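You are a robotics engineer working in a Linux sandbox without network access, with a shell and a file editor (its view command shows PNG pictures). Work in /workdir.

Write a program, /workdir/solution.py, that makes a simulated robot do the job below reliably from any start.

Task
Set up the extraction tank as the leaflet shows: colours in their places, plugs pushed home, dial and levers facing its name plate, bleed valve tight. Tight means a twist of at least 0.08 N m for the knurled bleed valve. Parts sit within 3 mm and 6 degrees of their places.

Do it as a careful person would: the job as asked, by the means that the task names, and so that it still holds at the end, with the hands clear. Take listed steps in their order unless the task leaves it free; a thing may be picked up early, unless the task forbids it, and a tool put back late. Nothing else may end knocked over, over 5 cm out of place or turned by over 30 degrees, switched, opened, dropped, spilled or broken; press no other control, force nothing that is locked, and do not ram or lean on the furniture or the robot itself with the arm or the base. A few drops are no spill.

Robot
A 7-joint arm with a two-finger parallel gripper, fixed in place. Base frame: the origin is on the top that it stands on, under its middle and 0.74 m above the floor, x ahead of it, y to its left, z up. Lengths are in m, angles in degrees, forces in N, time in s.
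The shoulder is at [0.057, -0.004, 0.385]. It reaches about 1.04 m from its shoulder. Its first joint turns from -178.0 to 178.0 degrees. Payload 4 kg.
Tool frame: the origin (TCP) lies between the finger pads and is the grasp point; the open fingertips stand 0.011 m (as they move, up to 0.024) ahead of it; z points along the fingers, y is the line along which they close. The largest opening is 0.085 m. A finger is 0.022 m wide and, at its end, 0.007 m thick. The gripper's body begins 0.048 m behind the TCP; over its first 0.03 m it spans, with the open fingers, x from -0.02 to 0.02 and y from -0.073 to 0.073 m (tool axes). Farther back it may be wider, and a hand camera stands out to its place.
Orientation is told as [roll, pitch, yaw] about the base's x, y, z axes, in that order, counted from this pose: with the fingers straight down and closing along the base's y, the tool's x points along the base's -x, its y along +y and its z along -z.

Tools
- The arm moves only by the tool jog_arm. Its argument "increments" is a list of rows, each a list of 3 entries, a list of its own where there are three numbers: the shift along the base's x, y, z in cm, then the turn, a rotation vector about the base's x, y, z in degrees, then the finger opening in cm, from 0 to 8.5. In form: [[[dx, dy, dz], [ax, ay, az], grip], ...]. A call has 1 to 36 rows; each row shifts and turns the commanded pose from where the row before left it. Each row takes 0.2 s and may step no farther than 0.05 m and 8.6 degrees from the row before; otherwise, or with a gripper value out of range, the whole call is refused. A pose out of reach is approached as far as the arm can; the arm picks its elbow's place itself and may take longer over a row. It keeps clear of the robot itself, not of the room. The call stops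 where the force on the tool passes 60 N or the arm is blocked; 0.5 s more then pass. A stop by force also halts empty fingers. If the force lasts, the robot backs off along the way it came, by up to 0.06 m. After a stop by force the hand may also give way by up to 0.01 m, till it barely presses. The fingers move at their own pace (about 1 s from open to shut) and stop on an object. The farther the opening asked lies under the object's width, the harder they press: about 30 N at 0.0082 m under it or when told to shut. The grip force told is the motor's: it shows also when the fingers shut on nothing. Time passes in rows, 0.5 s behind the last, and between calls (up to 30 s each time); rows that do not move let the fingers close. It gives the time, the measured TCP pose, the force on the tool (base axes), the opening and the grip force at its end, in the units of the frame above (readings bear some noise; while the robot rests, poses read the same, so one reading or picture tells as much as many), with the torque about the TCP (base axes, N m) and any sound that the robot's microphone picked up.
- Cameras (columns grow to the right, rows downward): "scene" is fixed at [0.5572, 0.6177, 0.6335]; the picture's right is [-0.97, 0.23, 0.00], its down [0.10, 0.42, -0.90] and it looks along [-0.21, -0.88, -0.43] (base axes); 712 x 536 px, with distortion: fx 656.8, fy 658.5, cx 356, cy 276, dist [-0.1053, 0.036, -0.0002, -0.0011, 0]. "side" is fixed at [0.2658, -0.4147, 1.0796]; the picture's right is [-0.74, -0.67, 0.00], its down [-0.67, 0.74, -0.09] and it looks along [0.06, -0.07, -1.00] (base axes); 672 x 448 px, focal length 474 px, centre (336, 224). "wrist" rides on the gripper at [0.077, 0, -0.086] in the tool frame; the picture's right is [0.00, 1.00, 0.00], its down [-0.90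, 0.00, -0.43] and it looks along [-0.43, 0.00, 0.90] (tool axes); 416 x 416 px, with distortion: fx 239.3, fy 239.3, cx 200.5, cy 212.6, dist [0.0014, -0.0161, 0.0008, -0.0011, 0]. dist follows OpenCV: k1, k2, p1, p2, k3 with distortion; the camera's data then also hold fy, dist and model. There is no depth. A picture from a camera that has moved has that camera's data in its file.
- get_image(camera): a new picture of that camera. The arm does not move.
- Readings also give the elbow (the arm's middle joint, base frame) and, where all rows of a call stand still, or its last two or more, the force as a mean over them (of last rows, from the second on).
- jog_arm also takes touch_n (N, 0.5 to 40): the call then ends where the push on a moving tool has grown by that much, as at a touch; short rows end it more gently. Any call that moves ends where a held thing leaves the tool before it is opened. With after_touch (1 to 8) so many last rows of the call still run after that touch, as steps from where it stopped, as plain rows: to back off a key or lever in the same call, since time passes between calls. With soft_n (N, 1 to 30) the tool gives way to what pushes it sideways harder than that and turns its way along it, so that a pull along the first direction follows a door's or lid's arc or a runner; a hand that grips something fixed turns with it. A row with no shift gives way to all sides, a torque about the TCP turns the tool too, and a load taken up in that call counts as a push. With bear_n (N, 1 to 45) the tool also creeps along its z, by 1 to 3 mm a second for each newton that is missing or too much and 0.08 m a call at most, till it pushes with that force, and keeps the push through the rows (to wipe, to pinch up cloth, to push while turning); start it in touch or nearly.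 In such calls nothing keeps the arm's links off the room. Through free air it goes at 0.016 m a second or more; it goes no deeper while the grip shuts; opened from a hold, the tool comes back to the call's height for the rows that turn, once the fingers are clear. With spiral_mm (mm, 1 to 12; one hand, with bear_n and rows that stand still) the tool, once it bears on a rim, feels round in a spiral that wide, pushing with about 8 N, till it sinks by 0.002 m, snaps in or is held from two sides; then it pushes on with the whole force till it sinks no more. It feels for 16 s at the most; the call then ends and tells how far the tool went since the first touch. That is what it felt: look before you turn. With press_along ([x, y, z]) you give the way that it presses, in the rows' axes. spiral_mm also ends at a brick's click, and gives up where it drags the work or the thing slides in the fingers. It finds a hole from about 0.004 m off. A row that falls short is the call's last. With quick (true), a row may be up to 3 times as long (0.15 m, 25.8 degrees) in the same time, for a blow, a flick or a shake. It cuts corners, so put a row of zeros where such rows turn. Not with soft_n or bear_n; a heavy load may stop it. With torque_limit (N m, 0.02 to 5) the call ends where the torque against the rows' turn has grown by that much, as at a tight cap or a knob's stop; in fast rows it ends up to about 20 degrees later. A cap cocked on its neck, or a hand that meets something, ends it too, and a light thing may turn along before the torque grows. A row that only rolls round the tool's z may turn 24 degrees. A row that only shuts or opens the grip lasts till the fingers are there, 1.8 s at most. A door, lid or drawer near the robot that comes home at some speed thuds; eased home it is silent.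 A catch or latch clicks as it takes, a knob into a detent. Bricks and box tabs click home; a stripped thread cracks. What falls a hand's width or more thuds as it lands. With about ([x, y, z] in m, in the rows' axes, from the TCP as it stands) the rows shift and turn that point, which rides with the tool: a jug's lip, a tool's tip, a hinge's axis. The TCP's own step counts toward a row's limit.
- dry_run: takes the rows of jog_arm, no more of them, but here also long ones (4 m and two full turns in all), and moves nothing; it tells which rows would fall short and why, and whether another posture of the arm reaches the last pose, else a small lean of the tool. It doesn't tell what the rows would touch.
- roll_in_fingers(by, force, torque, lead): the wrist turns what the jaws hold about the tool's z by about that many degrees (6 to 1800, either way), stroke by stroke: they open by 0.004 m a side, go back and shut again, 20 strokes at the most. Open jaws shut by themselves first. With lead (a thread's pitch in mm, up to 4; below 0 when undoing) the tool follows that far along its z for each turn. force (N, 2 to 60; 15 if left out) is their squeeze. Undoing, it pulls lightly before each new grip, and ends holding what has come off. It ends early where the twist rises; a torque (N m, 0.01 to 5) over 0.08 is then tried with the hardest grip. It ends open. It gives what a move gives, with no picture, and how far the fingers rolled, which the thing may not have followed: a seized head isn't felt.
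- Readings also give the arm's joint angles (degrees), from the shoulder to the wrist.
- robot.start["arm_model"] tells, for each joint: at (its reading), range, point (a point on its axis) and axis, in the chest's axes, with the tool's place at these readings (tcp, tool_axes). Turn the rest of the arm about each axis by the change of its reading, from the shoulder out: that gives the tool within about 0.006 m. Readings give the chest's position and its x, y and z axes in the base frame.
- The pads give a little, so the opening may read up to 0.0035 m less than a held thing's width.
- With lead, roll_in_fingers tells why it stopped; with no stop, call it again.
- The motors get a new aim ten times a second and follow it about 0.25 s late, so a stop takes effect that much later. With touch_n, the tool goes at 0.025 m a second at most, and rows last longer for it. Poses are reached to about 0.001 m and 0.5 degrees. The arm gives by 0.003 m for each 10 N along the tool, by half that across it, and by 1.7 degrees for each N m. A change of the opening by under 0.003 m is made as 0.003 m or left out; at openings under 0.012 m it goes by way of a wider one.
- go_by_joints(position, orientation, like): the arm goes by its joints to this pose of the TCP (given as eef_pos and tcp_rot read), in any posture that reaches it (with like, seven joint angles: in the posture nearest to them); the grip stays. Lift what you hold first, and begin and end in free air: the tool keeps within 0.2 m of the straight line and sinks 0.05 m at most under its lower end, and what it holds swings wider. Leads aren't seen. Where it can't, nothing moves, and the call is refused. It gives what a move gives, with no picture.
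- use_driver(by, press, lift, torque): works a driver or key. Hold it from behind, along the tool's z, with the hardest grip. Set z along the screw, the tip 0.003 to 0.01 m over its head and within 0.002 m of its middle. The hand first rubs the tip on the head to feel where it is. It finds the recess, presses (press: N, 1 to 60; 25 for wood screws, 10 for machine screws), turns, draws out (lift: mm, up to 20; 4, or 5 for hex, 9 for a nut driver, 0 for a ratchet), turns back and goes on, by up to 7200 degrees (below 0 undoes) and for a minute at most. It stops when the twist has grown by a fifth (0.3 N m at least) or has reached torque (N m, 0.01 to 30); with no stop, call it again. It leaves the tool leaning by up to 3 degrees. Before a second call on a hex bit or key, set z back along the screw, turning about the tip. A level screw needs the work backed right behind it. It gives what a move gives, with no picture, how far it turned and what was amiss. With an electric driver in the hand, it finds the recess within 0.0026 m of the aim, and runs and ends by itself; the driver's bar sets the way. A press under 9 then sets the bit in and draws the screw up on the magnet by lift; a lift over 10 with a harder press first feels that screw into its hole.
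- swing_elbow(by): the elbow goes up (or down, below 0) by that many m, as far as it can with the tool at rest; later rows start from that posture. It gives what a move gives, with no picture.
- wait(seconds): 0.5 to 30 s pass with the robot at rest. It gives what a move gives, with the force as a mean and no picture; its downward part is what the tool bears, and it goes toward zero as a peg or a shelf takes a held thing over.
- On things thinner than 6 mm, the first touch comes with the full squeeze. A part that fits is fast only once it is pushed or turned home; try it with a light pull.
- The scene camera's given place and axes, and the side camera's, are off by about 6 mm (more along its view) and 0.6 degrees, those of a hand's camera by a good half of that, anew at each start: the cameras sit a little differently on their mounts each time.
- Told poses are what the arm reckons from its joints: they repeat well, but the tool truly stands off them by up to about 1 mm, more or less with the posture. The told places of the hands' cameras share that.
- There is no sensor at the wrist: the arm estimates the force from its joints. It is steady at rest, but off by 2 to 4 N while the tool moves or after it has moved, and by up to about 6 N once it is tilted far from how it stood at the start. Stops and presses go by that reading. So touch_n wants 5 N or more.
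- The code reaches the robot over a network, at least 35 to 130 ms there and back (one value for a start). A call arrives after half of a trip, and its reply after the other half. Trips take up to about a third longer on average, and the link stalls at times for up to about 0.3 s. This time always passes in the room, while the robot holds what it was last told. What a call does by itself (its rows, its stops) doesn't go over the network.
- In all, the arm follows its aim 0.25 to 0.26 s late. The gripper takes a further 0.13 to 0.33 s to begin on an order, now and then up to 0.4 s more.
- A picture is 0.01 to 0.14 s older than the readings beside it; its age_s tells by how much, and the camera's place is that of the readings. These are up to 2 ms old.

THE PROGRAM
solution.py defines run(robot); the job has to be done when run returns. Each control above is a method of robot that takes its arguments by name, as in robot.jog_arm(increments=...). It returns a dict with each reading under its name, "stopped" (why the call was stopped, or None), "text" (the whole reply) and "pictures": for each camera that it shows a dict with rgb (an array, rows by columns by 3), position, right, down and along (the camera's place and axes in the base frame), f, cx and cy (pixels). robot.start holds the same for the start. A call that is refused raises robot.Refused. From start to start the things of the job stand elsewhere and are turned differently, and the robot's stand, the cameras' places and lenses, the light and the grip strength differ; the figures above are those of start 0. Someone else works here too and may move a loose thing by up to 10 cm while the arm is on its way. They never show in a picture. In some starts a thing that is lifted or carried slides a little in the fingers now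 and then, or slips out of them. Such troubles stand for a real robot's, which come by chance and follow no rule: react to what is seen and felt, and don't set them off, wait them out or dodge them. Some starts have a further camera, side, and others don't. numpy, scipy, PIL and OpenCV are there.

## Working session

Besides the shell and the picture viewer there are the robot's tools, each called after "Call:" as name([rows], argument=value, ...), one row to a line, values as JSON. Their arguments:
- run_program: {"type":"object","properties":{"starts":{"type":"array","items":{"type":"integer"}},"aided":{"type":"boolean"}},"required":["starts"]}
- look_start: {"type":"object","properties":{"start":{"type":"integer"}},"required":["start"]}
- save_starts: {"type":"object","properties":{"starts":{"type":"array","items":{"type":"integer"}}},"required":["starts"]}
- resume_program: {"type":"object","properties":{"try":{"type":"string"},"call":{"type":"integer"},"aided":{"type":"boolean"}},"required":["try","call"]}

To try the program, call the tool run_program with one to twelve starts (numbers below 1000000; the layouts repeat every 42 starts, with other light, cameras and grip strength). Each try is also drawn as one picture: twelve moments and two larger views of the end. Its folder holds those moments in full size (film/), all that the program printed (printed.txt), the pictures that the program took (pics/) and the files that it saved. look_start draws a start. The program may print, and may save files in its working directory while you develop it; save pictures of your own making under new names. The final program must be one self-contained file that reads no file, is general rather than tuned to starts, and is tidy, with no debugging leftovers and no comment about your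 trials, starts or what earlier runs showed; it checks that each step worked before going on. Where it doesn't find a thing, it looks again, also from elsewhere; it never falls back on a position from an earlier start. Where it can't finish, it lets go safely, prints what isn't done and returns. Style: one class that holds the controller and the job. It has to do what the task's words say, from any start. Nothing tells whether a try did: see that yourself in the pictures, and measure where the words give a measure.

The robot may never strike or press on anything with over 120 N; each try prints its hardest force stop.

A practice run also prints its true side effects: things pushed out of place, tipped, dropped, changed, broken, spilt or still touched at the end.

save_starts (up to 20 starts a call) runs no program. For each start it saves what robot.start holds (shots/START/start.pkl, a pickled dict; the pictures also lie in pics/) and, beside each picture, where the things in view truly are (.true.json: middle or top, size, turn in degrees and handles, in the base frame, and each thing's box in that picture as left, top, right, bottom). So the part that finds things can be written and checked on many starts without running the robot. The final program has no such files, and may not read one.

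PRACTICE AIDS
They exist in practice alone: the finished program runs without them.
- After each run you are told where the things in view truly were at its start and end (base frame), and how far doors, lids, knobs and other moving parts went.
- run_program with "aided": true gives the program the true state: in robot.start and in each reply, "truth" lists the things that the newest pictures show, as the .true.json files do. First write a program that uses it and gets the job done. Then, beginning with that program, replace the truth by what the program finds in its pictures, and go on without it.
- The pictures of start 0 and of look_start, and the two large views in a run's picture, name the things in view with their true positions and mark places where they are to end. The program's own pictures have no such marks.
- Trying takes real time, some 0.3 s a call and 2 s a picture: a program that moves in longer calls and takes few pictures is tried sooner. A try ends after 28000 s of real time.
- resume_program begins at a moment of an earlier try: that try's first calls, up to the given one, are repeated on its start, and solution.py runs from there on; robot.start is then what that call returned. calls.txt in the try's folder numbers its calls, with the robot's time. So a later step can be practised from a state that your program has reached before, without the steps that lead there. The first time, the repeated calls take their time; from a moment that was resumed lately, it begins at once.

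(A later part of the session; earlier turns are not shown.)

```bash
cd /workdir; cat src/b_search.py src/b_fit.py
```

```text
# ---------------------------------------------------------------- finding things by their colours

def ramp(value, soft):
    return np.clip(0.5 + value / (2 * soft), 0, 1)


def tints(image):
    logs = np.log(image.astype(np.float32) + 4)
    return logs[..., [0, 2]] - logs[..., 1:2]


def colour_cast(views):
    """The camera's tint, taken from the green table top."""
    found = np.concatenate([tints(v.image)[(v.free > 0) & (np.abs(v.image.max(2) - 138) < 108)] for v in views])
    green = -found.sum(1)
    low, high = np.percentile(green, [60, 90])
    return np.median(found[(green > low) & (green < high)], 0) + np.float32([0.2, 0.12])


def colour_maps(view, cast):
    """For each colour's name, how much each pixel looks like it (0 to 1); the table may be overexposed."""
    u, v = np.moveaxis(tints(view.image) - cast, -1, 0)
    hue, depth = np.degrees(np.arctan2(v, u)), np.hypot(u, v)
    maps = {name: ramp(half - np.abs(wrap(hue - at)), 4) * ramp(depth - least, 0.3 * least)
            for name, (at, half, least) in HUES.items()}
    maps["table"] = ramp(-u - v - 0.17, 0.05) * ramp(0.5 - depth, 0.05) * ramp(-v + 0.01, 0.03)
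    red, green, blue = np.moveaxis(view.image, -1, 0)
    maps["table"] = np.maximum(maps["table"], (green > 252) & (blue > red) & (np.abs(red - 227) < 23))
    maps["grey"] = ramp(0.17 - np.abs(u + v), 0.05) * ramp(0.36 - depth, 0.06)
    maps["tinted"] = ramp(depth - 0.17, 0.05)
    bright = view.image.mean(2)
    around = cv2.medianBlur(np.where(view.free > 0, bright, np.median(bright)).astype(np.uint8), 71)
    light = np.log((bright + 8) / (around + 8.0))
    maps["white"] = maps["grey"] * ramp(light + 0.12, 0.3) * ramp(0.3 - (v - u), 0.15)
    maps["black"] = ramp(-light - 0.3, 0.25) * ramp(0.4 - depth, 0.1) * ramp(0.3 - np.abs(u + v), 0.1)
    return {name: m.astype(np.float32) for name, m in maps.items()}


def table_heading(picture):
    """The direction from the robot in which the fixed camera sees most of the green top."""
    steps = np.arange(-0.85, 0.85, 0.01)
    places = field(steps, steps, 0)
    rgb = sample(picture["rgb"], project(SimpleNamespace(lens=lens_of(picture), T=told_camera(picture)), places))
    seen = (np.abs(np.linalg.norm(places, axis=1) - 0.6) < 0.25) & rgb.any(1)
    green = -tints(rgb[seen]).sum(1)
    return heading(places[seen][green > 0.65 * np.percentile(green, 92)].mean(0))


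def table_top(views):
    """The green top: its outline (rows of inward normal and offset) and how much of it is bare round each place."""
    steps = np.arange(-1.2, 1.2, 0.005)
    places = np.stack(np.meshgrid(steps, steps, [0.0]), -1)[:, :, 0]
    green = sum(sample(v.maps["table"] * v.free, project(v, places)) for v in views)
    green = green > 0.6 * sum(sample(v.free, project(v, places)) for v in views) + 0.05
    green = cv2.morphologyEx(green.astype(np.uint8), cv2.MORPH_OPEN, np.ones((5, 5), np.uint8))
    _, labels, stats, _ = cv2.connectedComponentsWithStats(cv2.dilate(green, np.ones((9, 9), np.uint8)))
    green = (green > 0) & (labels == 1 + stats[1:, cv2.CC_STAT_AREA].argmax())
    return SimpleNamespace(edges=-ConvexHull(places[green][:, :2]).equations,
                           bare=0.005 * cv2.distanceTransform(green.astype(np.uint8), cv2.DIST_L2, 5))


def bare_round(top, points):
    return sample(top.bare, (points[..., :2] + 1.2) / 0.005)


def inset(top, points):
    """How far points lie inside the table's outline."""
    return np.min(points[..., :2] @ top.edges[:, :2].T + top.edges[:, 2], -1)


def pinhole(view, local):
    return local[..., :2] / np.maximum(local[..., 2:], 0.02) * np.float32(view.lens.f) + np.float32(view.lens.centre)


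def likeness(body, poses, views):
    """How well the body's colours agree with the views at each of many poses (0 to 1)."""
    paint, scores, areas = body.paint, [], []
    for name in np.unique(paint.colours):
        points, normals = (a[paint.colours == name].astype(np.float32) for a in (paint.points, paint.normals))
        areas.append(np.linalg.norm(normals, axis=1).sum())
        agreed, seen = 0.035 * areas[-1] * (name in body.shy), 0.1 * areas[-1]
        for view in views:
            T = (inverse(view.T) @ poses).astype(np.float32)
            local = carry(T, points)
            pixels = pinhole(view, local)
            facing = np.einsum("nij,nij->ni", normals @ np.swapaxes(T[:, :3, :3], 1, 2), local)
            weight = np.maximum(-facing / np.maximum(local[..., 2], 0.02), 0) * sample(view.free, pixels)
            agreed += np.sum(weight * sample(view.maps[name], pixels), 1)
            seen += weight.sum(1)
        scores.append(agreed / seen)
    return np.exp(np.average(np.log(np.array(scores) + 0.15), 0, np.array(areas) ** 0.25)) - 0.15


def spread_out(places, scores, apart, most):
    """Indices of the best places that keep apart from each other."""
    chosen, open_ = [], np.ones(len(scores), bool)
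    while open_.any() and len(chosen) < most:
        chosen.append(np.where(open_, scores, -np.inf).argmax())
        open_ &= np.linalg.norm(places - places[chosen[-1]], axis=1) > apart
    return np.array(chosen, int)


def ground_level(places, others):
    """How much higher than on the board a small thing would lie at places."""
    level = np.zeros(len(places))
    for other in others:
        local = carry(inverse(other.T), places)[:, :2]
        for box in other.body.boxes if not other.body.small else ():
            inside = np.all((local > box[:2, 0]) & (local < box[:2, 1]), 1) & (box[2, 1] < 0.12)
            level = np.maximum(level, inside * (other.T[2, 3] + box[2, 1] - 0.024))
    return level


def sightings(body, views, others, centre, radius, top):
    """Points round a centre at which the views agree on the body's telling colour."""
    name, _, spacing = body.mark
    steps = np.arange(-radius, radius, 0.6 * spacing * MM)
    places = np.stack(np.meshgrid(centre[0] + steps, centre[1] + steps, centre[2] + np.array(body.heights) * MM), -1).reshape(-1, 3)
    places = places[(np.linalg.norm(places[:, :2] - centre[:2], axis=1) < radius) & (inset(top, places) > -0.7 * body.size)]
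    places = (places + body.small * ground_level(places, others)[:, None] * EZ).astype(np.float32)
    votes, seen = 0, 0.4
    for view in views:
        blur = 0.4 * spacing * MM * view.lens.f[0] / np.linalg.norm(view.T[:3, 3] - centre)
        pixels = pinhole(view, carry(inverse(view.T).astype(np.float32), places))
        votes += sample(cv2.GaussianBlur(view.maps[name] * view.free, (0, 0), blur), pixels)
        seen += sample(view.free, pixels)
    votes = votes / seen
    places, votes = places[votes > 0.04].astype(float), votes[votes > 0.04]
    for other in others:
        votes *= distance_to(other.body, carry(inverse(other.T), places)) > 0
    strong = votes > 0.25 * votes.max(initial=0)
    return places[strong][spread_out(places[strong], votes[strong], spacing * MM, 14000 // len(body.rests))]


def landmarks(body, poses):
    """Points by which two poses of a body are told apart, as one row for each pose."""
    offsets = np.array([-EZ, EZ] if body.round else [-EZ, EZ, EY]) * body.size * 0.7
    return carry(poses, body.middle + offsets).reshape(len(poses), -1)


def climb(body, poses, views, shift, twist, chance, steps=8):
    """Improves the likeness of each pose by ever smaller random changes."""
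    for scale in np.geomspace(1, 0.15, steps):
        jitter = chance.normal(size=(len(poses), 20, 6)) * scale * np.r_[shift, twist]
        jitter[:, 0] = 0
        R = from_rotvec(jitter[..., 3:].reshape(-1, 3)).reshape(len(poses), -1, 3, 3) @ poses[:, None, :3, :3]
        pivot = spot(poses, np.array(body.mark[1]) * MM)[:, None] + jitter[..., :3] * MM
        trials = frame(R, pivot - R @ (np.array(body.mark[1]) * MM))
        scores = likeness(body, trials.reshape(-1, 4, 4), views).reshape(len(poses), -1)
        poses = trials[np.arange(len(poses)), scores.argmax(1)]
    return poses, scores.max(1)


def obscurity(thing, views, others):
    """How far the views fall short of showing enough of a thing to judge it by."""
    points = carry(thing.T, thing.body.points[::12])
    shown = [np.mean(~hidden(thing, others, view.T[:3, 3]) * sample(view.free, project(view, points))) for view in views]
    return max(0.5 - max(shown), 0) + 0.4 * max(0.4 * min(len(views), 3) - sum(shown), 0)


def merit(thing, views, others):
    """How well edges and colours agree with a thing, less where it floats, sinks into others or barely shows."""
    score = support(thing, views, others) + 0.6 * likeness(thing.body, thing.T[None], views)[0]
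    if thing.in_hand is not None or not thing.body.small:
        return score
    points = carry(thing.T, thing.body.points[::3])
    rest = min([points[:, 2].min()] + [distance_to(o.body, carry(inverse(o.T), points), True).min() for o in others])
    return score - 0.04 * np.clip(abs(rest) / MM - 2, 0, 8) - obscurity(thing, views, others)


def hop(thing, views, others, slack, chance, tries):
    """Fits a thing again from poses near the best so far, so as not to rest on a wrong edge."""
    best, most = thing.T, merit(thing, views, others)
    steps = list(chance.normal(size=(tries, 6)) * slack * np.r_[[0.5 * MM] * 3, [0.3 * np.pi / 180] * 3])
    if not thing.body.small:
        steps = [np.r_[side * 7 * MM * thing.T[:3, k], 0, 0, 0] for k in (0, 1) for side in (-1, 1)] + steps
    for step in steps:
        thing.T = nudged(shifted(best, spot(best, thing.body.middle) - best[:3, 3]), step) @ frame(p=-thing.body.middle)
        fit(thing, views, others, slack, (4, 3, 2, 2))
        score = merit(thing, views, others)
        if score > most:
            best, most = thing.T, score
    thing.T = best
    return most


def holes_for(thing, radius):
    """Poses in a thing's frame at which a foot of a radius would stand in one of its holes."""
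    return [frame(p=[x, y, floor]) for x, y, floor, _, r in thing.body.holes if -0.2 * MM < r - radius < 1.5 * MM]


def overlaps(thing, other):
    """Whether two small parts claim the same room."""
    core = np.concatenate([stations(a, b, 3 * MM) for a, b, _ in thing.body.rods])
    return np.mean(distance_to(other.body, carry(inverse(other.T) @ thing.T, core)) < -2 * MM) > 0.25


def without(view, things):
    """The view with the things blanked out."""
    free = view.free.copy()
    for thing in things:
        pixels = np.clip(project(view, carry(thing.T, thing.body.points)), -999, 999)
        cv2.fillConvexPoly(free, cv2.convexHull(pixels.round().astype(np.int32)), 0)
    return SimpleNamespace(**{**vars(view), "free": cv2.erode(free, np.ones((3, 3), np.uint8))})


def candidates(body, views, others, centre, radius, top, chance, breadth):
    """Things that might be the body somewhere round a centre, each with its merit, the best first."""
    rest = [without(view, [other for other in others if other.body.small]) for view in views]
    places = sightings(body, rest, others, centre, radius, top)
    mark, slack, apart = np.array(body.mark[1]) * MM, np.array(body.slack), 2.2 * body.mark[2] * MM
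    poses = frame(body.rests, places[:, None] - body.rests @ mark).reshape(-1, 4, 4)
    poses = poses[carry(poses, body.points[::10])[..., 2].min(1) > -8 * MM]
    sites = []
    if len(poses):
        scores, marks = likeness(body, poses, rest), spot(poses, mark)
        for k in spread_out(marks, scores, apart, 10):
            near = np.flatnonzero(np.linalg.norm(marks - marks[k], axis=1) <= apart)
            near = near[spread_out(landmarks(body, poses[near]), scores[near], 0.6 * body.size, breadth)]
            sites.append(climb(body, poses[near], rest, 0.6 * slack[:3], 0.7 * slack[3:], chance))
    for hole in [o.T @ h for o in others if body.small and stands(o) for h in holes_for(o, body.foot)]:
        poses = hole @ frame(turn(EZ, np.arange(0, 360, 360 if body.round else 15)))
        scores = likeness(body, poses, rest)
        if np.linalg.norm(hole[:2, 3] - centre[:2]) < radius and scores.max() > 0.1:
            sites.append((poses[scores > 0.85 * scores.max()], scores[scores > 0.85 * scores.max()]))
    found, best = [], max([scores.max() for _, scores in sites], default=0)
    for poses, scores in sites:
        most = breadth if scores.max() > 0.9 * best else 4 if scores.max() > 0.6 * best else 1
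        for T in poses[spread_out(landmarks(body, poses), scores, 0.4 * body.size, most)]:
            found.append(make_thing(body, T))
            fit(found[-1], views, others, slack, (5, 3, 2, 2))
            found[-1].merit = merit(found[-1], views, others)
    found.sort(key=lambda thing: -thing.merit)
    for thing in found[:3]:
        thing.merit = hop(thing, views, others, slack, chance, 6)
    small = [other for other in others if other.body.small and body.small]
    return sorted([t for t in found if not any(overlaps(t, other) for other in small)], key=lambda t: -t.merit)


def plate_side(tank, views):
    """How much more the tank's -y wall than its +y wall shows a dark blue plate."""
    contrast = 0
    for view in views:
        for side in (-1, 1):
            if abs(spot(inverse(tank.T), view.T[:3, 3])[1] - side * 0.05) < 0.08:
                continue
            shades = []
            for xs in (np.arange(-40, 41, 4), np.r_[-70:-50:3, 52:72:3]):
                pixels = project(view, carry(tank.T, field(xs, side * 50.5, [14, 16, 18]) * MM))
                rgb = sample(view.image, pixels)[sample(view.free, pixels) > 0] + 4
                shades += [np.median(np.log(rgb[:, 2] / rgb[:, 0]) - 0.5 * np.log(rgb[:, 0]))] if len(rgb) > 9 else []
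            if len(shades) == 2:
                contrast -= side * (shades[0] - shades[1])
    return contrast


def read_dial(gauge, views, others):
    """Turns a gauge's frame round if the dial's needle and print show on its +y side rather than its -y side."""
    strokes = np.array([(4, 9, 4, 21), (17, 2, 43, 26), (35, 10, 35, 21), (40, 10, 40, 21), (11, 20, 11, 29),
                        (16, 23, 16, 29), (22, 22, 22, 29), (26, 22, 26, 29)])
    pattern = cv2.polylines(np.ones((33, 45), np.float32), list(strokes.reshape(-1, 2, 2)), False, 0, 2)
    xs, zs = np.meshgrid(np.arange(-11.5, 13.6, 0.5), np.arange(51.5, 32.4, -0.5))
    evidence = 0
    for view in views:
        facing = -unit(spot(inverse(gauge.T), view.T[:3, 3]) - 0.046 * EZ)[1]
        points = np.c_[np.sign(facing) * np.c_[xs.flat, np.full(xs.size, -10.4)], zs.flat] * MM
        if abs(facing) > 0.3 and visible(view, gauge, others, points).mean() > 0.9:
            shade = np.log(sample(view.image[..., 1], project(view, carry(gauge.T, points))) + 8).reshape(xs.shape)
            details = [cv2.GaussianBlur(a, (0, 0), 1.5) - cv2.GaussianBlur(a, (0, 0), 5) for a in (shade, pattern)]
            evidence += facing * (cv2.matchTemplate(*details, cv2.TM_CCOEFF_NORMED).max() - 0.42)
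    if evidence < -0.06:
        gauge.T = gauge.T @ frame(turn(EZ, 180))

# ---------------------------------------------------------------- fitting shapes to pictures

def hand_mask(lens, mount, width):
    """Pixels that the hand leaves free."""
    free = np.ones(lens.size[::-1], np.uint8)
    for block in hand_blocks(width)[:14]:
        local = carry(inverse(mount), block)
        local[:, 2] = np.maximum(local[:, 2], 0.02)
        corners = np.clip(local[:, :2] / local[:, 2:] * lens.f + lens.centre, -3000, 3000)
        cv2.fillConvexPoly(free, cv2.convexHull(corners.round().astype(np.int32)), 0)
    free[0] = free[int(0.83 * len(free)):] = free[:, [0, -1]] = 0
    return cv2.erode(free, np.ones((7, 7), np.uint8))


def make_view(picture, tool, mount, width):
    lens = lens_of(picture)
    return SimpleNamespace(lens=lens, tool=tool, T=tool @ mount, width=width, free=hand_mask(lens, mount, width),
                           image=cv2.GaussianBlur(picture["rgb"].astype(np.float32), (0, 0), 0.5))


def visible(view, thing, others, points):
    """Which points (in the thing's frame) the view shows."""
    eye, world = view.T[:3, 3], carry(thing.T, points)
    local = (world - eye) @ view.T[:3, :3]
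    seen = (local[:, 2] > 0.03) & (sample(view.free, to_pixels(view.lens, local)) > 0) & (world[:, 2] > -3 * MM)
    sight = unit(middle_of(thing) - eye)
    for other in [thing, *others]:
        off = np.cross(middle_of(other) - eye, sight)
        if seen.any() and off @ off < (other.body.size + 1.3 * thing.body.size) ** 2:
            back = inverse(other.T)
            seen[seen] = ~blocked(other.body, carry(back, world[seen]), spot(back, eye))
    return seen


def hidden(thing, others, eye):
    """Which of some points all over a thing the others hide from an eye."""
    points = carry(thing.T, thing.body.points[::12])
    behind = np.zeros(len(points), bool)
    for other in others:
        if np.linalg.norm(middle_of(other) - middle_of(thing)) < other.body.size + 0.08:
            behind |= blocked(other.body, carry(inverse(other.T), points), spot(inverse(other.T), eye))
    return behind


def nearest_edges(view, world, tangents, reach):
    """Searches across projected edges for the picture's own: offsets, normals and strengths."""
    uv = project(view, world)
    t = project(view, world + tangents * MM) - uv
    foreshortened = np.linalg.norm(t, axis=1) / (view.lens.f[0] * MM / np.linalg.norm(world - view.T[:3, 3], axis=1))
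    t = unit(t)
    n = t[:, ::-1] * [-1, 1]
    s = np.arange(-reach - 1.5, reach + 1.6, 0.5)
    line = uv[:, None] + s[:, None] * n[:, None]
    profile = sum(sample(view.image, line + k * t[:, None]) for k in (-0.8, 0, 0.8)) / 3
    step = profile[:, 3:] - profile[:, :-3]
    grey = step.mean(2)
    slope = np.sqrt(grey ** 2 + 4 * np.mean((step - grey[..., None]) ** 2, 2))
    slope /= profile.mean((1, 2))[:, None] + 25
    s = (np.arange(slope.shape[1]) * 0.5 - reach - 0.75)[1:-1]
    left, mid, right = slope[:, :-2], slope[:, 1:-1], slope[:, 2:]
    merit = np.minimum(mid, 0.35) ** 0.7 * np.exp(-(s / reach) ** 2) * ((mid >= left) & (mid > right))
    merit *= sample(view.free, line[:, 3:3 + len(s)]) > 0
    i, k = np.arange(len(uv)), merit.argmax(1)
    curve = np.minimum(left[i, k] - 2 * mid[i, k] + right[i, k], -1e-6)
    offset = s[k] + np.clip(0.25 * (left[i, k] - right[i, k]) / curve, -0.25, 0.25)
    strength = np.clip((mid[i, k] - 0.025) / 0.1, 0, 1) * (merit[i, k] > 0)
    return offset, n, strength, np.clip(foreshortened, 0, 1)


def edge_rows(view, thing, others, reach):
    """Edge offsets of a thing in one view, and how they change with its pose and the camera's."""
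    points, tangents = outline(thing.body, spot(inverse(thing.T), view.T[:3, 3]))
    seen = visible(view, thing, others, points)
    world = carry(thing.T, points[seen])
    offset, n, strength, share = nearest_edges(view, world, tangents[seen] @ thing.T[:3, :3].T, reach)
    local = (world - view.T[:3, 3]) @ view.T[:3, :3]
    m = np.c_[n, -np.sum(n * local[:, :2], 1) / local[:, 2]] * view.lens.f[0] / local[:, 2:]
    outer = m @ view.T[:3, :3].T
    return SimpleNamespace(offset=offset, strength=strength, share=share, seen=seen, normal=outer,
                           by_pose=np.c_[outer, np.cross(world - thing.T[:3, 3], outer)],
                           by_camera=-np.c_[m, np.cross(local, m)])


def trust(rows, reach):
    return rows.strength * rows.share / (1 + (rows.offset / (0.25 * reach + 0.15)) ** 2)


def nudged(T, step):
    return frame(Rotation.from_rotvec(step[3:]).as_matrix() @ T[:3, :3], T[:3, 3] + step[:3])


def fit(thing, views, others, slack, reaches=(5, 4, 3, 2, 2, 1.5), basis=np.eye(3), anchor=None):
    """Moves a thing onto its edges in the views.

    slack gives how far it may stray from the anchor: three shifts (mm) and three turns (degrees)
    along the columns of basis.
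    """
    anchor = thing.T if anchor is None else anchor
    B = np.kron(np.eye(2), basis)
    prior = B @ np.diag(1 / (np.array(slack) * ([MM] * 3 + [np.pi / 180] * 3)) ** 2) @ B.T
    for reach in reaches:
        rows = [edge_rows(view, thing, others, reach) for view in views]
        J, r = np.concatenate([q.by_pose for q in rows]), np.concatenate([q.offset for q in rows])
        w = np.concatenate([trust(q, reach) for q in rows]) / (0.4 * reach) ** 2
        strayed = np.r_[thing.T[:3, 3] - anchor[:3, 3], np.radians(rotvec(thing.T[:3, :3] @ anchor[:3, :3].T))]
        thing.T = nudged(thing.T, np.linalg.solve(J.T @ (J * w[:, None]) + prior, J.T @ (w * r) - prior @ strayed))


def support(thing, views, others, reach=2):
    """The share of a thing's visible edges that the pictures confirm within so many pixels."""
    rows = [edge_rows(view, thing, others, reach) for view in views]
    found = sum(np.sum(q.share * q.strength * np.exp(-(q.offset / (0.45 * reach)) ** 2)) for q in rows)
    return found / (sum(q.share.sum() for q in rows) + 10)


def imprint(thing, view, others):
    """A body of those edges of a held thing that a view confirms and that would show a slide along the pads."""
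    points, tangents = outline(thing.body, spot(inverse(thing.T), view.T[:3, 3]))
    rows = edge_rows(view, thing, others, 2.5)
    points = points[rows.seen] + (rows.normal * (rows.offset / np.sum(rows.normal ** 2, 1))[:, None]) @ thing.T[:3, :3]
    clear = (rows.strength * rows.share > 0.4) & (np.abs(unit(rows.normal) @ view.tool[:3, 1]) < 0.93)
    return SimpleNamespace(**{**vars(thing.body), "points": points[clear], "tangents": tangents[rows.seen][clear],
                              "boxes": [], "rods": []})


def slide_onto_edges(thing, view, shifts):
    """The thing, moved by that one of many shifts at which its edges fit the view best."""
    points = carry(thing.T, thing.body.points[::2])
    pixels = project(view, points + shifts[:, None])
    normals = unit(project(view, points + thing.body.tangents[::2] @ thing.T[:3, :3].T * MM) - project(view, points))
    normals = normals[:, ::-1] * [-1, 1]
    shade = np.log(view.image.mean(2) + 25)
    steps = np.abs(sample(shade, pixels + normals) - sample(shade, pixels - normals))
    found = []
    for k in spread_out(shifts, np.minimum(steps, 0.25).sum(1), 1.5 * MM, 12):
        found.append(make_thing(thing.body, shifted(thing.T, shifts[k])))
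        fit(found[-1], [view], [], [2, 2, 2, 0.01, 0.01, 0.01], (3, 2, 2))
    return max(found, key=lambda moved: support(moved, [view], []))


def calibrate(views, thing, mount, own_view, fingers):
    """How the camera sits on the hand, from views of a thing that stands still and a view of the fingers."""
    degree, start = np.pi / 180, thing.T
    spread = np.r_[[4 * MM] * 3, [0.6 * degree] * 3, [20 * MM] * 2, 0.1 * MM, [0.03 * degree] * 2, 5 * degree,
                   [0.15 * MM] * 3, [0.02 * degree] * 2, 0.3 * degree, ([0.7 * MM] * 3 + [0.07 * degree] * 3) * len(views)]
    x = np.zeros(len(spread))
    for wide in (10, 8, 6, 5, 4, 3, 2, 2, 1.5):
        H, g = np.diag(spread ** -2), -x * spread ** -2
        for k, view in enumerate([own_view, *views]):
            own, reach = np.arange(6) + 12 + 6 * k, wide if k else min(wide, 2.5)
            view.T = view.tool @ mount @ nudged(np.eye(4), x[:6] + x[own])
            rows = edge_rows(view, thing if k else fingers, [], reach)
            J, used = np.c_[rows.by_camera, rows.by_pose * (k > 0), rows.by_camera], np.r_[np.arange(12), own]
            weighted = J.T * trust(rows, reach) / (0.4 * reach) ** 2
            H[np.ix_(used, used)] += weighted @ J
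            g[used] += weighted @ rows.offset
        x += np.linalg.solve(H, g)
        thing.T = nudged(start, x[6:12])
    return mount @ nudged(np.eye(4), x[:6])
```

```bash
cd /workdir; cat src/c_parts.py src/c_plan.py
```

```text
# ---------------------------------------------------------------- the robot's and the job's shapes (mm)

def attitudes(*groups):
    """Rotations in which a body may rest, from groups of (yaw step, tip angle, rolls)."""
    return np.concatenate([
        (turn(EZ, np.arange(0, 360, step))[:, None] @ turn(EX, tip) @ turn(EZ, np.array(rolls))).reshape(-1, 3, 3)
        for step, tip, rolls in groups])


def halo(x, y, colour="table"):
    """Patches of the ground's colour round a body."""
    return [(p, EZ * x * y / 15, colour) for a, b in rim_lines(x, y, 0) for p in stations(a, b, 25)]


def hold(width, contacts, closing=None, cost=0, flat=False, firm=True):
    """A way to grip: the points midway between the pads, and the closing line (None: any across z).

    A flat hold is for a part that lies down; a firm one is fit for pushing a plug home.
    """
    return SimpleNamespace(width=width * MM, contacts=np.array(contacts, float) * MM, closing=closing, cost=cost,
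                           flat=flat, firm=firm and not flat)


def bar(width, length, z0, z1):
    return hold(width, field(np.arange(-length, length + 1, 4), 0, np.arange(z0, z1, 1.5)), EY)


def shank(width, z0, z1):
    return hold(width, stations((0, 0, z0), (0, 0, z1), 1))


def lengthwise(length, radius):
    return hold(length, field(*[np.linspace(-0.7, 0.7, 5) * radius] * 2, length / 2), EZ, 10)


def small(**details):
    return shape(**{"slack": np.array([5, 5, 5, 15, 15, 15]), "round": True, "small": True,
                    "twofold": False, "shy": (), **details})


def large(**details):
    return shape(**{"slack": np.array([20, 20, 0.01, 0.01, 0.01, 10]), "round": False, "small": False,
                    "twofold": False, "shy": (), "rests": attitudes((20, 0, [0])), "pitch": 4, **details})


def tumbled(body):
    """A large body as it is searched for after a fall: at any height, and tipped."""
    rests = attitudes((20, 0, [0]), *[(30, tip, [0, 90, 180, 270]) for tip in (20, 45)])
    return SimpleNamespace(**{**vars(body), "rests": rests, "heights": np.arange(20, 115, 15),
                              "slack": np.array([12, 12, 12, 12, 12, 12])})


def tube(colour):
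    return small(
        rods=[post(9, 0, 50, "grey"), post(9.02, 30, 48.2, colour)], holes=[(0, 0, 2, 50, 8)],
        mark=(colour, [0, 0, 39], 7), heights=np.arange(9, 50, 7), foot=9 * MM, berths=[9], berth_depth=18,
        rests=attitudes((360, 0, [0]), (20, 90, [0]), (45, 60, [0]), (45, 105, [0])),
        holds=[shank(18, 3, 50), lengthwise(50, 9)])


def cartridge(colour):
    return small(
        rods=[post(2.85, 0, 9, "white"), post(9.25, 12, 69.8, "white"), post(9.3, 42.8, 64.8, colour),
              post(11.1, 69.8, 71)], holes=[(0, 0, 35, 71, 8)],
        mark=(colour, [0, 0, 54], 7), heights=np.arange(10, 75, 7), foot=3 * MM, berths=[9.3], berth_depth=18,
        rests=attitudes((360, 0, [0]), (60, 15, [0]), (20, 88, [0]), (30, 70, [0]), (30, 106, [0])),
        holds=[shank(18.6, 13, 68), lengthwise(71, 2)])


def leaflet():
    """The sheet, in a frame that leans back with it, and the room behind it."""
    lean = turn(EX, 63.3)
    return large(
        lines=[line for edges in ((-210, 210, 0, 297), (77, 195, 14, 85)) for line in box_lines((*edges, 0, 0))[:4]],
        glass=[(-212, 212, 0, 299, -150, 0.5)], rests=attitudes((20, 63.3, [0])),
        patches=[((x, y, 0), 1000 * EZ, "grey") for x in (-195, -70, 65, 203) for y in (7, 40, 90, 180)]
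        + [((x, y, 0), 1000 * EZ, "teal") for x in (85, 110, 136, 160, 187) for y in (22, 72)]
        + [([x, -15, 0] @ lean, 1000 * EZ @ lean, "table") for x in np.linspace(-200, 200, 15)],
        mark=("teal", [136, 50, 0], 20), heights=[45])


ROW = (-46, 0, 46)
COLOURS = ("red", "yellow", "blue")
STOPCOCK = small(
    rods=[post(2.8, 0, 9, "white"), post(7.45, 9, 35, "white"), ((0, -6, 20.3), (0, -11.4, 20.3), 3.3, None)],
    boxes=[(-1.6, 1.6, -19, -11.4, 12, 29.8, "orange")], holes=[(0, 0, 26, 35, 3)], round=False,
    mark=("orange", [0, -15, 21], 5), heights=np.arange(3, 40, 5), foot=3 * MM, berths=[3, 4.5], berth_depth=11,
    rests=attitudes((30, 0, [0]), (24, 90, [-75, 75, -130, 130])),
    holds=[shank(14.9, 9, 35), hold(26.4, stations((0, -5.8, 12), (0, -5.8, 30), 1), EY, 10, firm=False), lengthwise(35, 2)]
    + [hold(26, stations((s * 2.4, -6.6, 12), (s * 2.4, -6.6, 30), 0.5), turn(EZ, -s * 18) @ EY, -4, flat=True) for s in (-1, 1)])
GAUGE = small(
    rods=[post(3.7, 0, 10.3), post(6.7, 10.3, 18.3), post(3.8, 18.3, 26),
          *[((0, front, 46), (0, back, 46), r, colour)
            for front, back, r, colour in ((-10, -9.8, 19.5, "white"), (-9.8, 8, 20.7, "black"), (8, 9.8, 19, "black"))]],
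    patches=[(r * n + z * EZ, 40 * (n - EZ), "yellow") for r, z in ((3.7, 6), (6.7, 14))
             for n in turn(EZ, np.arange(0, 360, 45)) @ EX], shy=("white", "yellow"),
    mark=("black", [0, 0, 46], 12), heights=[11, 20, 30, 45, 55], foot=4.5 * MM, berths=[4.5], berth_depth=11, round=False,
    rests=attitudes((30, 0, [0]), (30, 88, [0, 180]), (45, 40, [0, 180]), (30, 100, [-90, 90])),
    holds=[hold(19.8, field(np.arange(-12, 13, 4), 0, np.arange(32, 64, 2)), EY)]
    + [hold(41.4, stations((0, -9, 46), (0, 9, 46), 1), turn(EY, roll) @ EX, 6 + abs(roll) / 4) for roll in (0, -25, 25, -50, 50)])
VALVE = small(
    rods=[post(4.5, 0, 16), post(12.6, 16, 29, "yellow")],
    mark=("yellow", [0, 0, 23], 8), heights=[6, 13, 22, 32], foot=4.8 * MM, berths=[4.5], berth_depth=11,
    rests=attitudes((360, 0, [0]), (360, 180, [0]), (30, 70, [0]), (30, 90, [0])), holds=[shank(25.4, 16, 29)])
TANK = large(
    boxes=[(-88, 88, -50, 50, 0, 9.5, "grey")], lines=rim_lines(88, 50, 72) + rim_lines(80, 42, 72),
    glass=[(-88, 88, y, y + 8, 9, 72) for y in (-50, 42)] + [(x, x + 8, -50, 50, 9, 72) for x in (-88, 80)],
    patches=halo(98, 60), mark=("grey", [0, 0, 9], 20), heights=[9], twofold=True)
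RACK = large(
    boxes=[(-79, 79, -41, 41, 0, 3.5, "white"), (-66, 66, -16, 16, 3.5, 30, "white")],
    holes=[(x, 0, 4, 30, 9.8) for x in ROW], mark=("white", [0, 0, 15], 14), heights=[21],
    patches=halo(89, 51, "tinted") + [((x, 0, 30.1), 100 * EZ, "black") for x in ROW],
    slack=np.array([20, 20, 4, 2, 2, 10]), twofold=True, holds=[bar(32, 40, 5, 30)])
LID = large(
    boxes=[(-88, 88, -50, 50, 8, 16, "teal"), (-62, 62, -13, 13, 16, 30, "teal")], glass=[(-79, 79, -41, 41, 0, 8)],
    rods=[post(9.7, 16, 30, "yellow", x, 33) for x in (-66, 66)], mark=("teal", [0, 0, 20], 20), heights=[26],
    holes=[(x, 0, 21, 30, 3.4) for x in ROW] + [(-66, 33, 19, 30, 5.3), (66, 33, 19, 30, 5.6)],
    slack=np.array([20, 20, 4, 2, 2, 10]), holds=[bar(26, 32, 17, 30)])
BOARD = large(
    boxes=[(-85, 85, -120, 120, 0, 6, "grey"), (-72, 72, -105, 50, 6, 20, "grey"), (-72, 72, 64, 106, 6, 24, "grey")],
    holes=[(x, y, 11, 20, 3.5) for x in (-50, 0, 50) for y in (28, -25)]
    + [(x, 85, 6, 24, 10) for x in (-50, 0, 50)] + [(x, -85, 9, 20, 5) for x in (-40, 40)],
    patches=halo(95, 130), mark=("grey", [0, 0, 15], 25), heights=[15])
STAND = large(boxes=[(-200, 143, -118, 235, 0, 118, "grey")], pitch=200,
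              rods=[post(60, 0, 290), post(30, 0, 1200, x=-50, y=175)])
FINGERS = large(
    lines=[(np.multiply(a, [1, s, 1]), np.multiply(b, [1, s, 1])) for s in (-1, 1) for a, b in (
        ((-10, 42.47, 6), (-10, 42.47, -22)), ((-7, 42.82, 10), (7, 42.82, 10)), ((10.5, 44, 7.68), (10.5, 49, 7.68)),
        ((11, 44.49, 6), (11, 44.49, -23)), ((11, 49.54, 7), (11, 49.54, -23)), ((11, 45, -26.5), (11, 49, -26.5)))],
    patches=[((0, 0, 0), EZ, "grey")], pitch=1)
WALL = large(boxes=[(-1500, 1500, 220, 1000, 0, 2000, "grey")], pitch=1000)
UNSEEN = large(boxes=[(-1500, 1500, -1500, 1500, 0, 270, "grey")], pitch=1000)
LARGE_THINGS = {"leaflet": leaflet(), "board": BOARD, "tank": TANK, "lid": LID, "rack": RACK}
SMALL_THINGS = {**{f"{c} cartridge": cartridge(c) for c in COLOURS}, "gauge": GAUGE, "valve": VALVE,
                **{f"{c} tube": tube(c) for c in COLOURS}, **{f"stopcock {k}": STOPCOCK for k in (1, 2, 3)}}
BODIES = {**LARGE_THINGS, **SMALL_THINGS}


# ---------------------------------------------------------------- choosing grips

WIDE = 0.085
FREE = 0.024          # round the hand while it travels
GAP = 4 * MM          # between a pad and a part while the fingers go round it
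SNUG = [0.1, 0.2, 0.2, 0.2, 0.1, 0.2]     # slack of a part's pose in the fingers
LOST = 0.33           # a held part that shows no better than this has moved in the fingers
PECKS = np.concatenate([radius * turn(EZ, np.arange(0, 360, step)) @ EX
                        for radius, step in ((0, 360), (1.9 * MM, 60), (3.7 * MM, 36))])


@lru_cache(None)
def finger_planes(width):
    """The faces (blocks, 6, 4) of the finger on the tool's +y side."""
    planes = [np.unique(ConvexHull(block).equations.round(7), axis=0) for block in hand_blocks(width)[1:10:2]]
    return np.array([np.resize(p, (6, 4)) for p in planes], np.float32)


def hand_room(poses, width, things):
    """How near the hand comes to the things at each of many poses; it may come nearer to the table."""
    width = round(width, 3)
    balls = placed(hand_balls(width), poses).astype(np.float32)
    room = np.minimum(clearance(balls, things, False), clearance(balls, []) + GAP)
    edges = [carry(t.T, t.body.points[::2 if t.body.small else 1]) for t in things
             if np.linalg.norm(poses[:, :3, 3] - middle_of(t), axis=1).min() < t.body.size + 0.06]
    if edges:
        local = carry(inverse(poses).astype(np.float32), np.concatenate(edges).astype(np.float32))
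        local[..., 1] = np.abs(local[..., 1])
        near = np.all(np.abs(local - [0, width / 2 + 0.015, -0.02]) < [0.022, 0.028, 0.052], -1)
        planes = finger_planes(width)
        depth = np.einsum("nk,bfk->nbf", local[near], planes[..., :3]) + planes[..., 3]
        np.minimum.at(room, np.nonzero(near)[0], depth.max(2).min(1))
    return room


def above_table(poses, width):
    """The tool poses, raised as far as it takes to keep the fingertips off the table."""
    lowest = carry(poses, hand_blocks(width)[:4].reshape(-1, 3))[..., 2].min(-1)
    return shifted(poses, np.maximum(-lowest, 0)[..., None] * EZ)


def grips(thing, hold):
    """Tool poses in a thing's frame that take it by a hold as it lies, and how poor each grip is."""
    down = -thing.T[2, :3]
    if hold.closing is not None:
        lines = np.array([hold.closing, -hold.closing])
    else:
        lines = turn(EZ, np.arange(0, 360, 15)) @ (EX if stands(thing) else unit(np.cross(EZ, down)))
    lines = lines[np.abs(lines @ down) < (0.55 if stands(thing) else 0.25 if hold.flat else 0.35)]
    if hold.flat:
        lines = unit(lines - np.outer(lines @ down, down))[:2 * (abs(down[2]) < 0.15)]
    if not len(lines):
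        return np.zeros((0, 4, 4)), np.zeros(0)
    plumb = -EZ if stands(thing) else down
    ahead = plumb - (lines @ plumb)[:, None] * lines
    tilts = np.arange(-60, 61, 15 if thing.body.small else 5)
    R = (axes(ahead, np.cross(lines, ahead))[:, None] @ turn(EY, tilts)).reshape(-1, 1, 1, 3, 3)
    tip, centre = finger_reach(hold.width), hold.contacts.mean(0)
    anchors = hold.contacts[spread_out(hold.contacts, -np.linalg.norm(hold.contacts - centre, axis=1),
                                       (3.5 if thing.body.small else 7.5) * MM, 24)]
    depths = np.array([-1, 2, 4, 7, 11, 16] if thing.body.small else [1, 3, 5, 7]) * MM
    offsets = field(np.array([0, -7, 7] if hold.closing is EZ else [0]) * MM, 0, tip - depths)
    poses = frame(R, anchors[:, None] - (R @ offsets[..., None])[..., 0]).reshape(-1, 4, 4)
    poses = inverse(thing.T) @ above_table(thing.T @ poses, hold.width)
    keys = np.c_[poses[:, :3, 3] / (2 * MM), poses[:, :3, 1:3].reshape(-1, 6) * 50]
    poses = poses[np.unique(keys.round(), axis=0, return_index=True)[1]]
    local = carry(inverse(poses).astype(np.float32), hold.contacts.astype(np.float32))
    inside = np.minimum(np.minimum(0.011 - np.abs(local[..., 0]), tip - local[..., 2]), local[..., 2] - tip + 0.03)
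    share = (inside > 0.5 * MM) / np.maximum((inside > 0.5 * MM).sum(1, keepdims=True), 1)
    pinch = share @ hold.contacts
    length = np.sqrt(12 * np.maximum(share @ np.sum(hold.contacts ** 2, 1) - np.sum(pinch ** 2, 1), 0))
    local = carry(inverse(poses).astype(np.float32), thing.body.points[::8].astype(np.float32))
    buried = np.max((tip - local[..., 2]) * (np.abs(local[..., 0]) < 0.014), 1)
    costs = (hold.cost + 1.2 * np.maximum(17 - length / MM, 0) + 2 * np.maximum(5.5 - inside.max(1) / MM, 0)
             + (0.06 if thing.body.small else 0.25) * np.linalg.norm(pinch - thing.body.middle, axis=1) / MM
             + 0.4 * np.maximum(buried / MM - 24, 0)
             + 0.3 * np.abs(between(poses[:, :3, 1], down) - 90) * (not stands(thing)))
    sure = (length > min(3.5 * MM, np.ptp(hold.contacts, axis=0).max())) & (inside.max(1) > 3.2 * MM)
    return poses[sure], costs[sure]


def tightness(room):
    """The cost of little room for the hand; without room it is past all others."""
    return np.where(room > 0.4 * MM, 4 * np.maximum(GAP - 0.2 * MM - room, 0) / MM + np.maximum(8 - room / MM, 0) / 4, 999)


def awkwardness(arm, poses, weight):
    """The cost of leaning the tool; out of reach it is past all others."""
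    tilt = between(poses[..., :3, 2], -EZ)
    return np.where(in_reach(arm, poses) & (tilt < 77), weight * tilt + 0.3 * np.maximum(tilt - 48, 0), 999)


def make_site(base, frames, depth=0.0, sinks=0.0, costs=0.0, push=False, screwed=False):
    """Where a thing may go: poses in the frame of a base (or the robot's), each so deep in a hole.

    A thing that has found the hole sinks below its rim by more than sinks under a light touch.
    """
    frames = np.reshape(frames, (-1, 4, 4))
    return SimpleNamespace(base=base, frames=frames, depth=depth, sinks=sinks, costs=np.zeros(len(frames)) + costs,
                           push=push, screwed=screwed)


def goals_of(site):
    return site.frames if site.base is None else site.base.T @ site.frames


def all_round(frames, step=15):
    return (np.reshape(frames, (-1, 1, 4, 4)) @ frame(turn(EZ, np.arange(0, 360, step)))).reshape(-1, 4, 4)


def room_to_take(thing, picks, width, others):
    """The least room that the hand has as it comes down round a thing to each of many poses."""
    opening = width + 2 * GAP
    room = hand_room(picks, opening, [thing, *others])
    for rise, opening, things in ((0, width + MM, [thing]), (0.015, opening, others), (0.035, opening, others)):
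        ok = room > 0
        if ok.any():
            found = hand_room(shifted(picks[ok], rise * EZ), opening, things)
            room[ok] = np.minimum(room[ok], found if rise else np.sign(found))
    return room


def promising(totals, worst, test):
    """Pairs of a grip and a goal with their costs, sampled so as to avoid grips and goals that test badly."""
    totals, doubts, found = totals.copy(), np.random.default_rng(0).uniform(0, 3, totals.shape), []
    for _ in range(5):
        first = np.argsort(totals + doubts, axis=None)[:50]
        i, j = np.unravel_index(first[totals.flat[first] < worst], totals.shape)
        if len(i):
            costs = test(i, j)
            found += zip(totals[i, j] + costs, i, j)
            totals[i, j] = 999
            for row in np.unique(i):
                doubts[row] += min(costs[i == row].min(), 10) / 2
            for column in np.unique(j):
                doubts[:, column] += min(costs[j == column].min(), 10) / 4
    return sorted(found)


def best_move(arm, thing, site, others, worst, strain):
    """The best way to take a thing to a site with room for the hand, or None if all cost more than the worst.

    A thing that is held keeps its grip. strain gives the cost of the arm's posture at a tool pose.
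    """
    goals, best, held = goals_of(site), None, thing.in_hand is not None
    for hold in [thing.hold] if held else thing.body.holds:
        poses, costs = (inverse(thing.in_hand)[None], np.zeros(1)) if held else grips(thing, hold)
        costs = costs + awkwardness(arm, thing.T @ poses, 0.05) + 30 * (site.push and not hold.firm)
        if site.screwed:
            costs[between(poses[:, :3, 2], -EZ) + np.linalg.norm(poses[:, :2, 3], axis=1) / MM > 1 + 4 * held] = 999
        keep = np.argsort(costs)[:min(np.sum(costs < worst), 300000 // len(goals))]
        poses, picks = poses[keep], thing.T @ poses[keep]
        places = goals @ poses[:, None]
        turned = 3 - np.einsum("nmij,nij->nm", places[..., :3, :3], picks[:, :3, :3])
        pairs = costs[keep, None] + site.costs + awkwardness(arm, places, 0.15) + 0.7 * turned
        order, strains = np.argsort(pairs.min(1, initial=999))[:2400], {}
        for chunk in np.split(order, np.arange(40, len(order), 40)):
            chunk = chunk[pairs[chunk].min(1, initial=999) < worst - 3]
            if not len(chunk):
                break
            totals = pairs[chunk]
            if not held:
                totals += tightness(room_to_take(thing, picks[chunk], hold.width, others))[:, None]
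            for cost, i, j in promising(totals, worst - 1, lambda i, j: tightness(
                    hand_room(places[chunk[i], j], hold.width + GAP, others))):
                i = chunk[i]
                if cost < worst - 1 and i not in strains:
                    strains[i] = 0 if held else strain(picks[i])
                if cost + strains.get(i, 999) < worst - 1:
                    cost += strains[i] + strain(places[i, j])
                    if cost < worst:
                        best = SimpleNamespace(thing=thing, hold=hold, grip=poses[i], site=site, goal=j, cost=cost)
                        worst = cost
    return best


def best_shove(arm, thing, others, strain):
    """How to turn a bar that lies across the arm's way by one of its ends: the hand's opening, pose and stroke."""
    hold, best, worst = thing.body.holds[0], None, 900
    holds = grips(thing, hold)[0]
    holds = holds[between(holds[:, :3, 2], -EZ) < 41]
    tilt, bearing, yaw = field(np.arange(0, 61, 10), [-20, 0, 20], [-20, 0, 20, 160, 180, 200]).T
    ahead = heading(thing.T[:3, 3] - arm.shoulder)
    R = turn(EZ, ahead + bearing) @ turn(EY, -tilt) @ turn(EZ, yaw) @ DOWN
    tips = carry(frame(R), hand_blocks(0)[:2].reshape(-1, 3))
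    lowest = tips[np.arange(len(R)), tips[..., 2].argmin(1)]
    for end, side, angle in field([-1, 1], [-1, 1], [12, 25]):
        pivot = frame(p=[-end * 0.038, 0, 0])
        moved = thing.T @ pivot @ frame(turn(EZ, -end * side * angle)) @ inverse(pivot)
        stroke = -side * (0.088 * np.tan(np.radians(angle)) + 0.02) * thing.T[:3, 1]
        starts = frame(R, spot(thing.T, [end * 0.048, side * (hold.width / 2 + 0.02), 0.021]) - lowest)
        room = np.minimum(hand_room(starts, 0, [thing, *others]), hand_room(shifted(starts, stroke), 0, others))
        costs = tightness(room) + np.maximum(awkwardness(arm, starts, 0.2), awkwardness(arm, shifted(starts, stroke), 0.2))
        costs += 500 * stretch(arm, moved @ holds).min() - 3000 * min(
            clearance(placed(body_balls(thing.body), moved[None]), others, False)[0], 0)
        for k in np.argsort(costs)[:6]:
            cost = costs[k] + strain(starts[k])
            if cost < worst:
                best, worst = (0, starts[k], stroke), cost
    return best


def best_rake(arm, thing, others, strain, top):
    """How to draw a small thing out of a tight spot with the inside of a finger: the hand's opening, pose and stroke."""
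    points, centre, best, worst = carry(thing.T, thing.body.points[::3]), middle_of(thing), None, 900
    tilt, aside, height = field(np.arange(-40, 41, 20), np.array([-9, 0, 9]) * MM, np.arange(0.5, 14, 1.6) * MM).T
    for way in turn(EZ, np.arange(0, 360, 15)) @ EX:
        stroke, across = 0.028 * way, np.cross(EZ, way)
        moved = shifted(thing.T, np.linspace(0, 0.9, 5)[:, None] * stroke)
        spare = np.minimum(clearance(placed(body_balls(thing.body), moved), others, False), 0.02)
        if spare.min() < spare[0] - 2 * MM or spare[-1] < spare[0] + 6 * MM or inset(top, centre + stroke) < 0.04:
            continue
        for opening, side, _ in field([0.05, WIDE], [-1, 1], 0):
            R, tip = axes(-EZ, side * across) @ turn(EY, tilt), finger_reach(opening)
            poses = frame(R, centre + aside[:, None] * across - tip * R[..., 2])
            lowest = carry(poses, hand_blocks(opening)[:4].reshape(-1, 3))[..., 2].min(1)
            poses = shifted(poses, (points[:, 2].min() + height - lowest)[:, None] * EZ)
            local = carry(inverse(poses), points)
            depth = np.where(np.abs(local[..., 0]) < 0.012, tip - local[..., 2], 0)
            rear = np.where(depth > 0, (points - centre) @ way, 0).min(1)
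            starts = shifted(poses, (rear - 2.5 * MM + opening / 2)[:, None] * way)
            room = np.min([hand_room(shifted(starts, rise * EZ), opening, [thing, *others]) for rise in (0, 0.015)]
                          + [hand_room(shifted(starts, share * stroke), opening, others) for share in (0.5, 1)], 0)
            costs = (tightness(room) + awkwardness(arm, starts, 0.2) + 999 * (depth.max(1) < 5 * MM)
                     + 500 * np.abs(aside) + 2000 * np.maximum(height, 4 * MM) - 1000 * spare[-1])
            cost = costs.min() + (strain(starts[costs.argmin()]) if costs.min() < worst else 0)
            if cost < worst:
                best, worst = (opening, starts[costs.argmin()], stroke), cost
    return best
```

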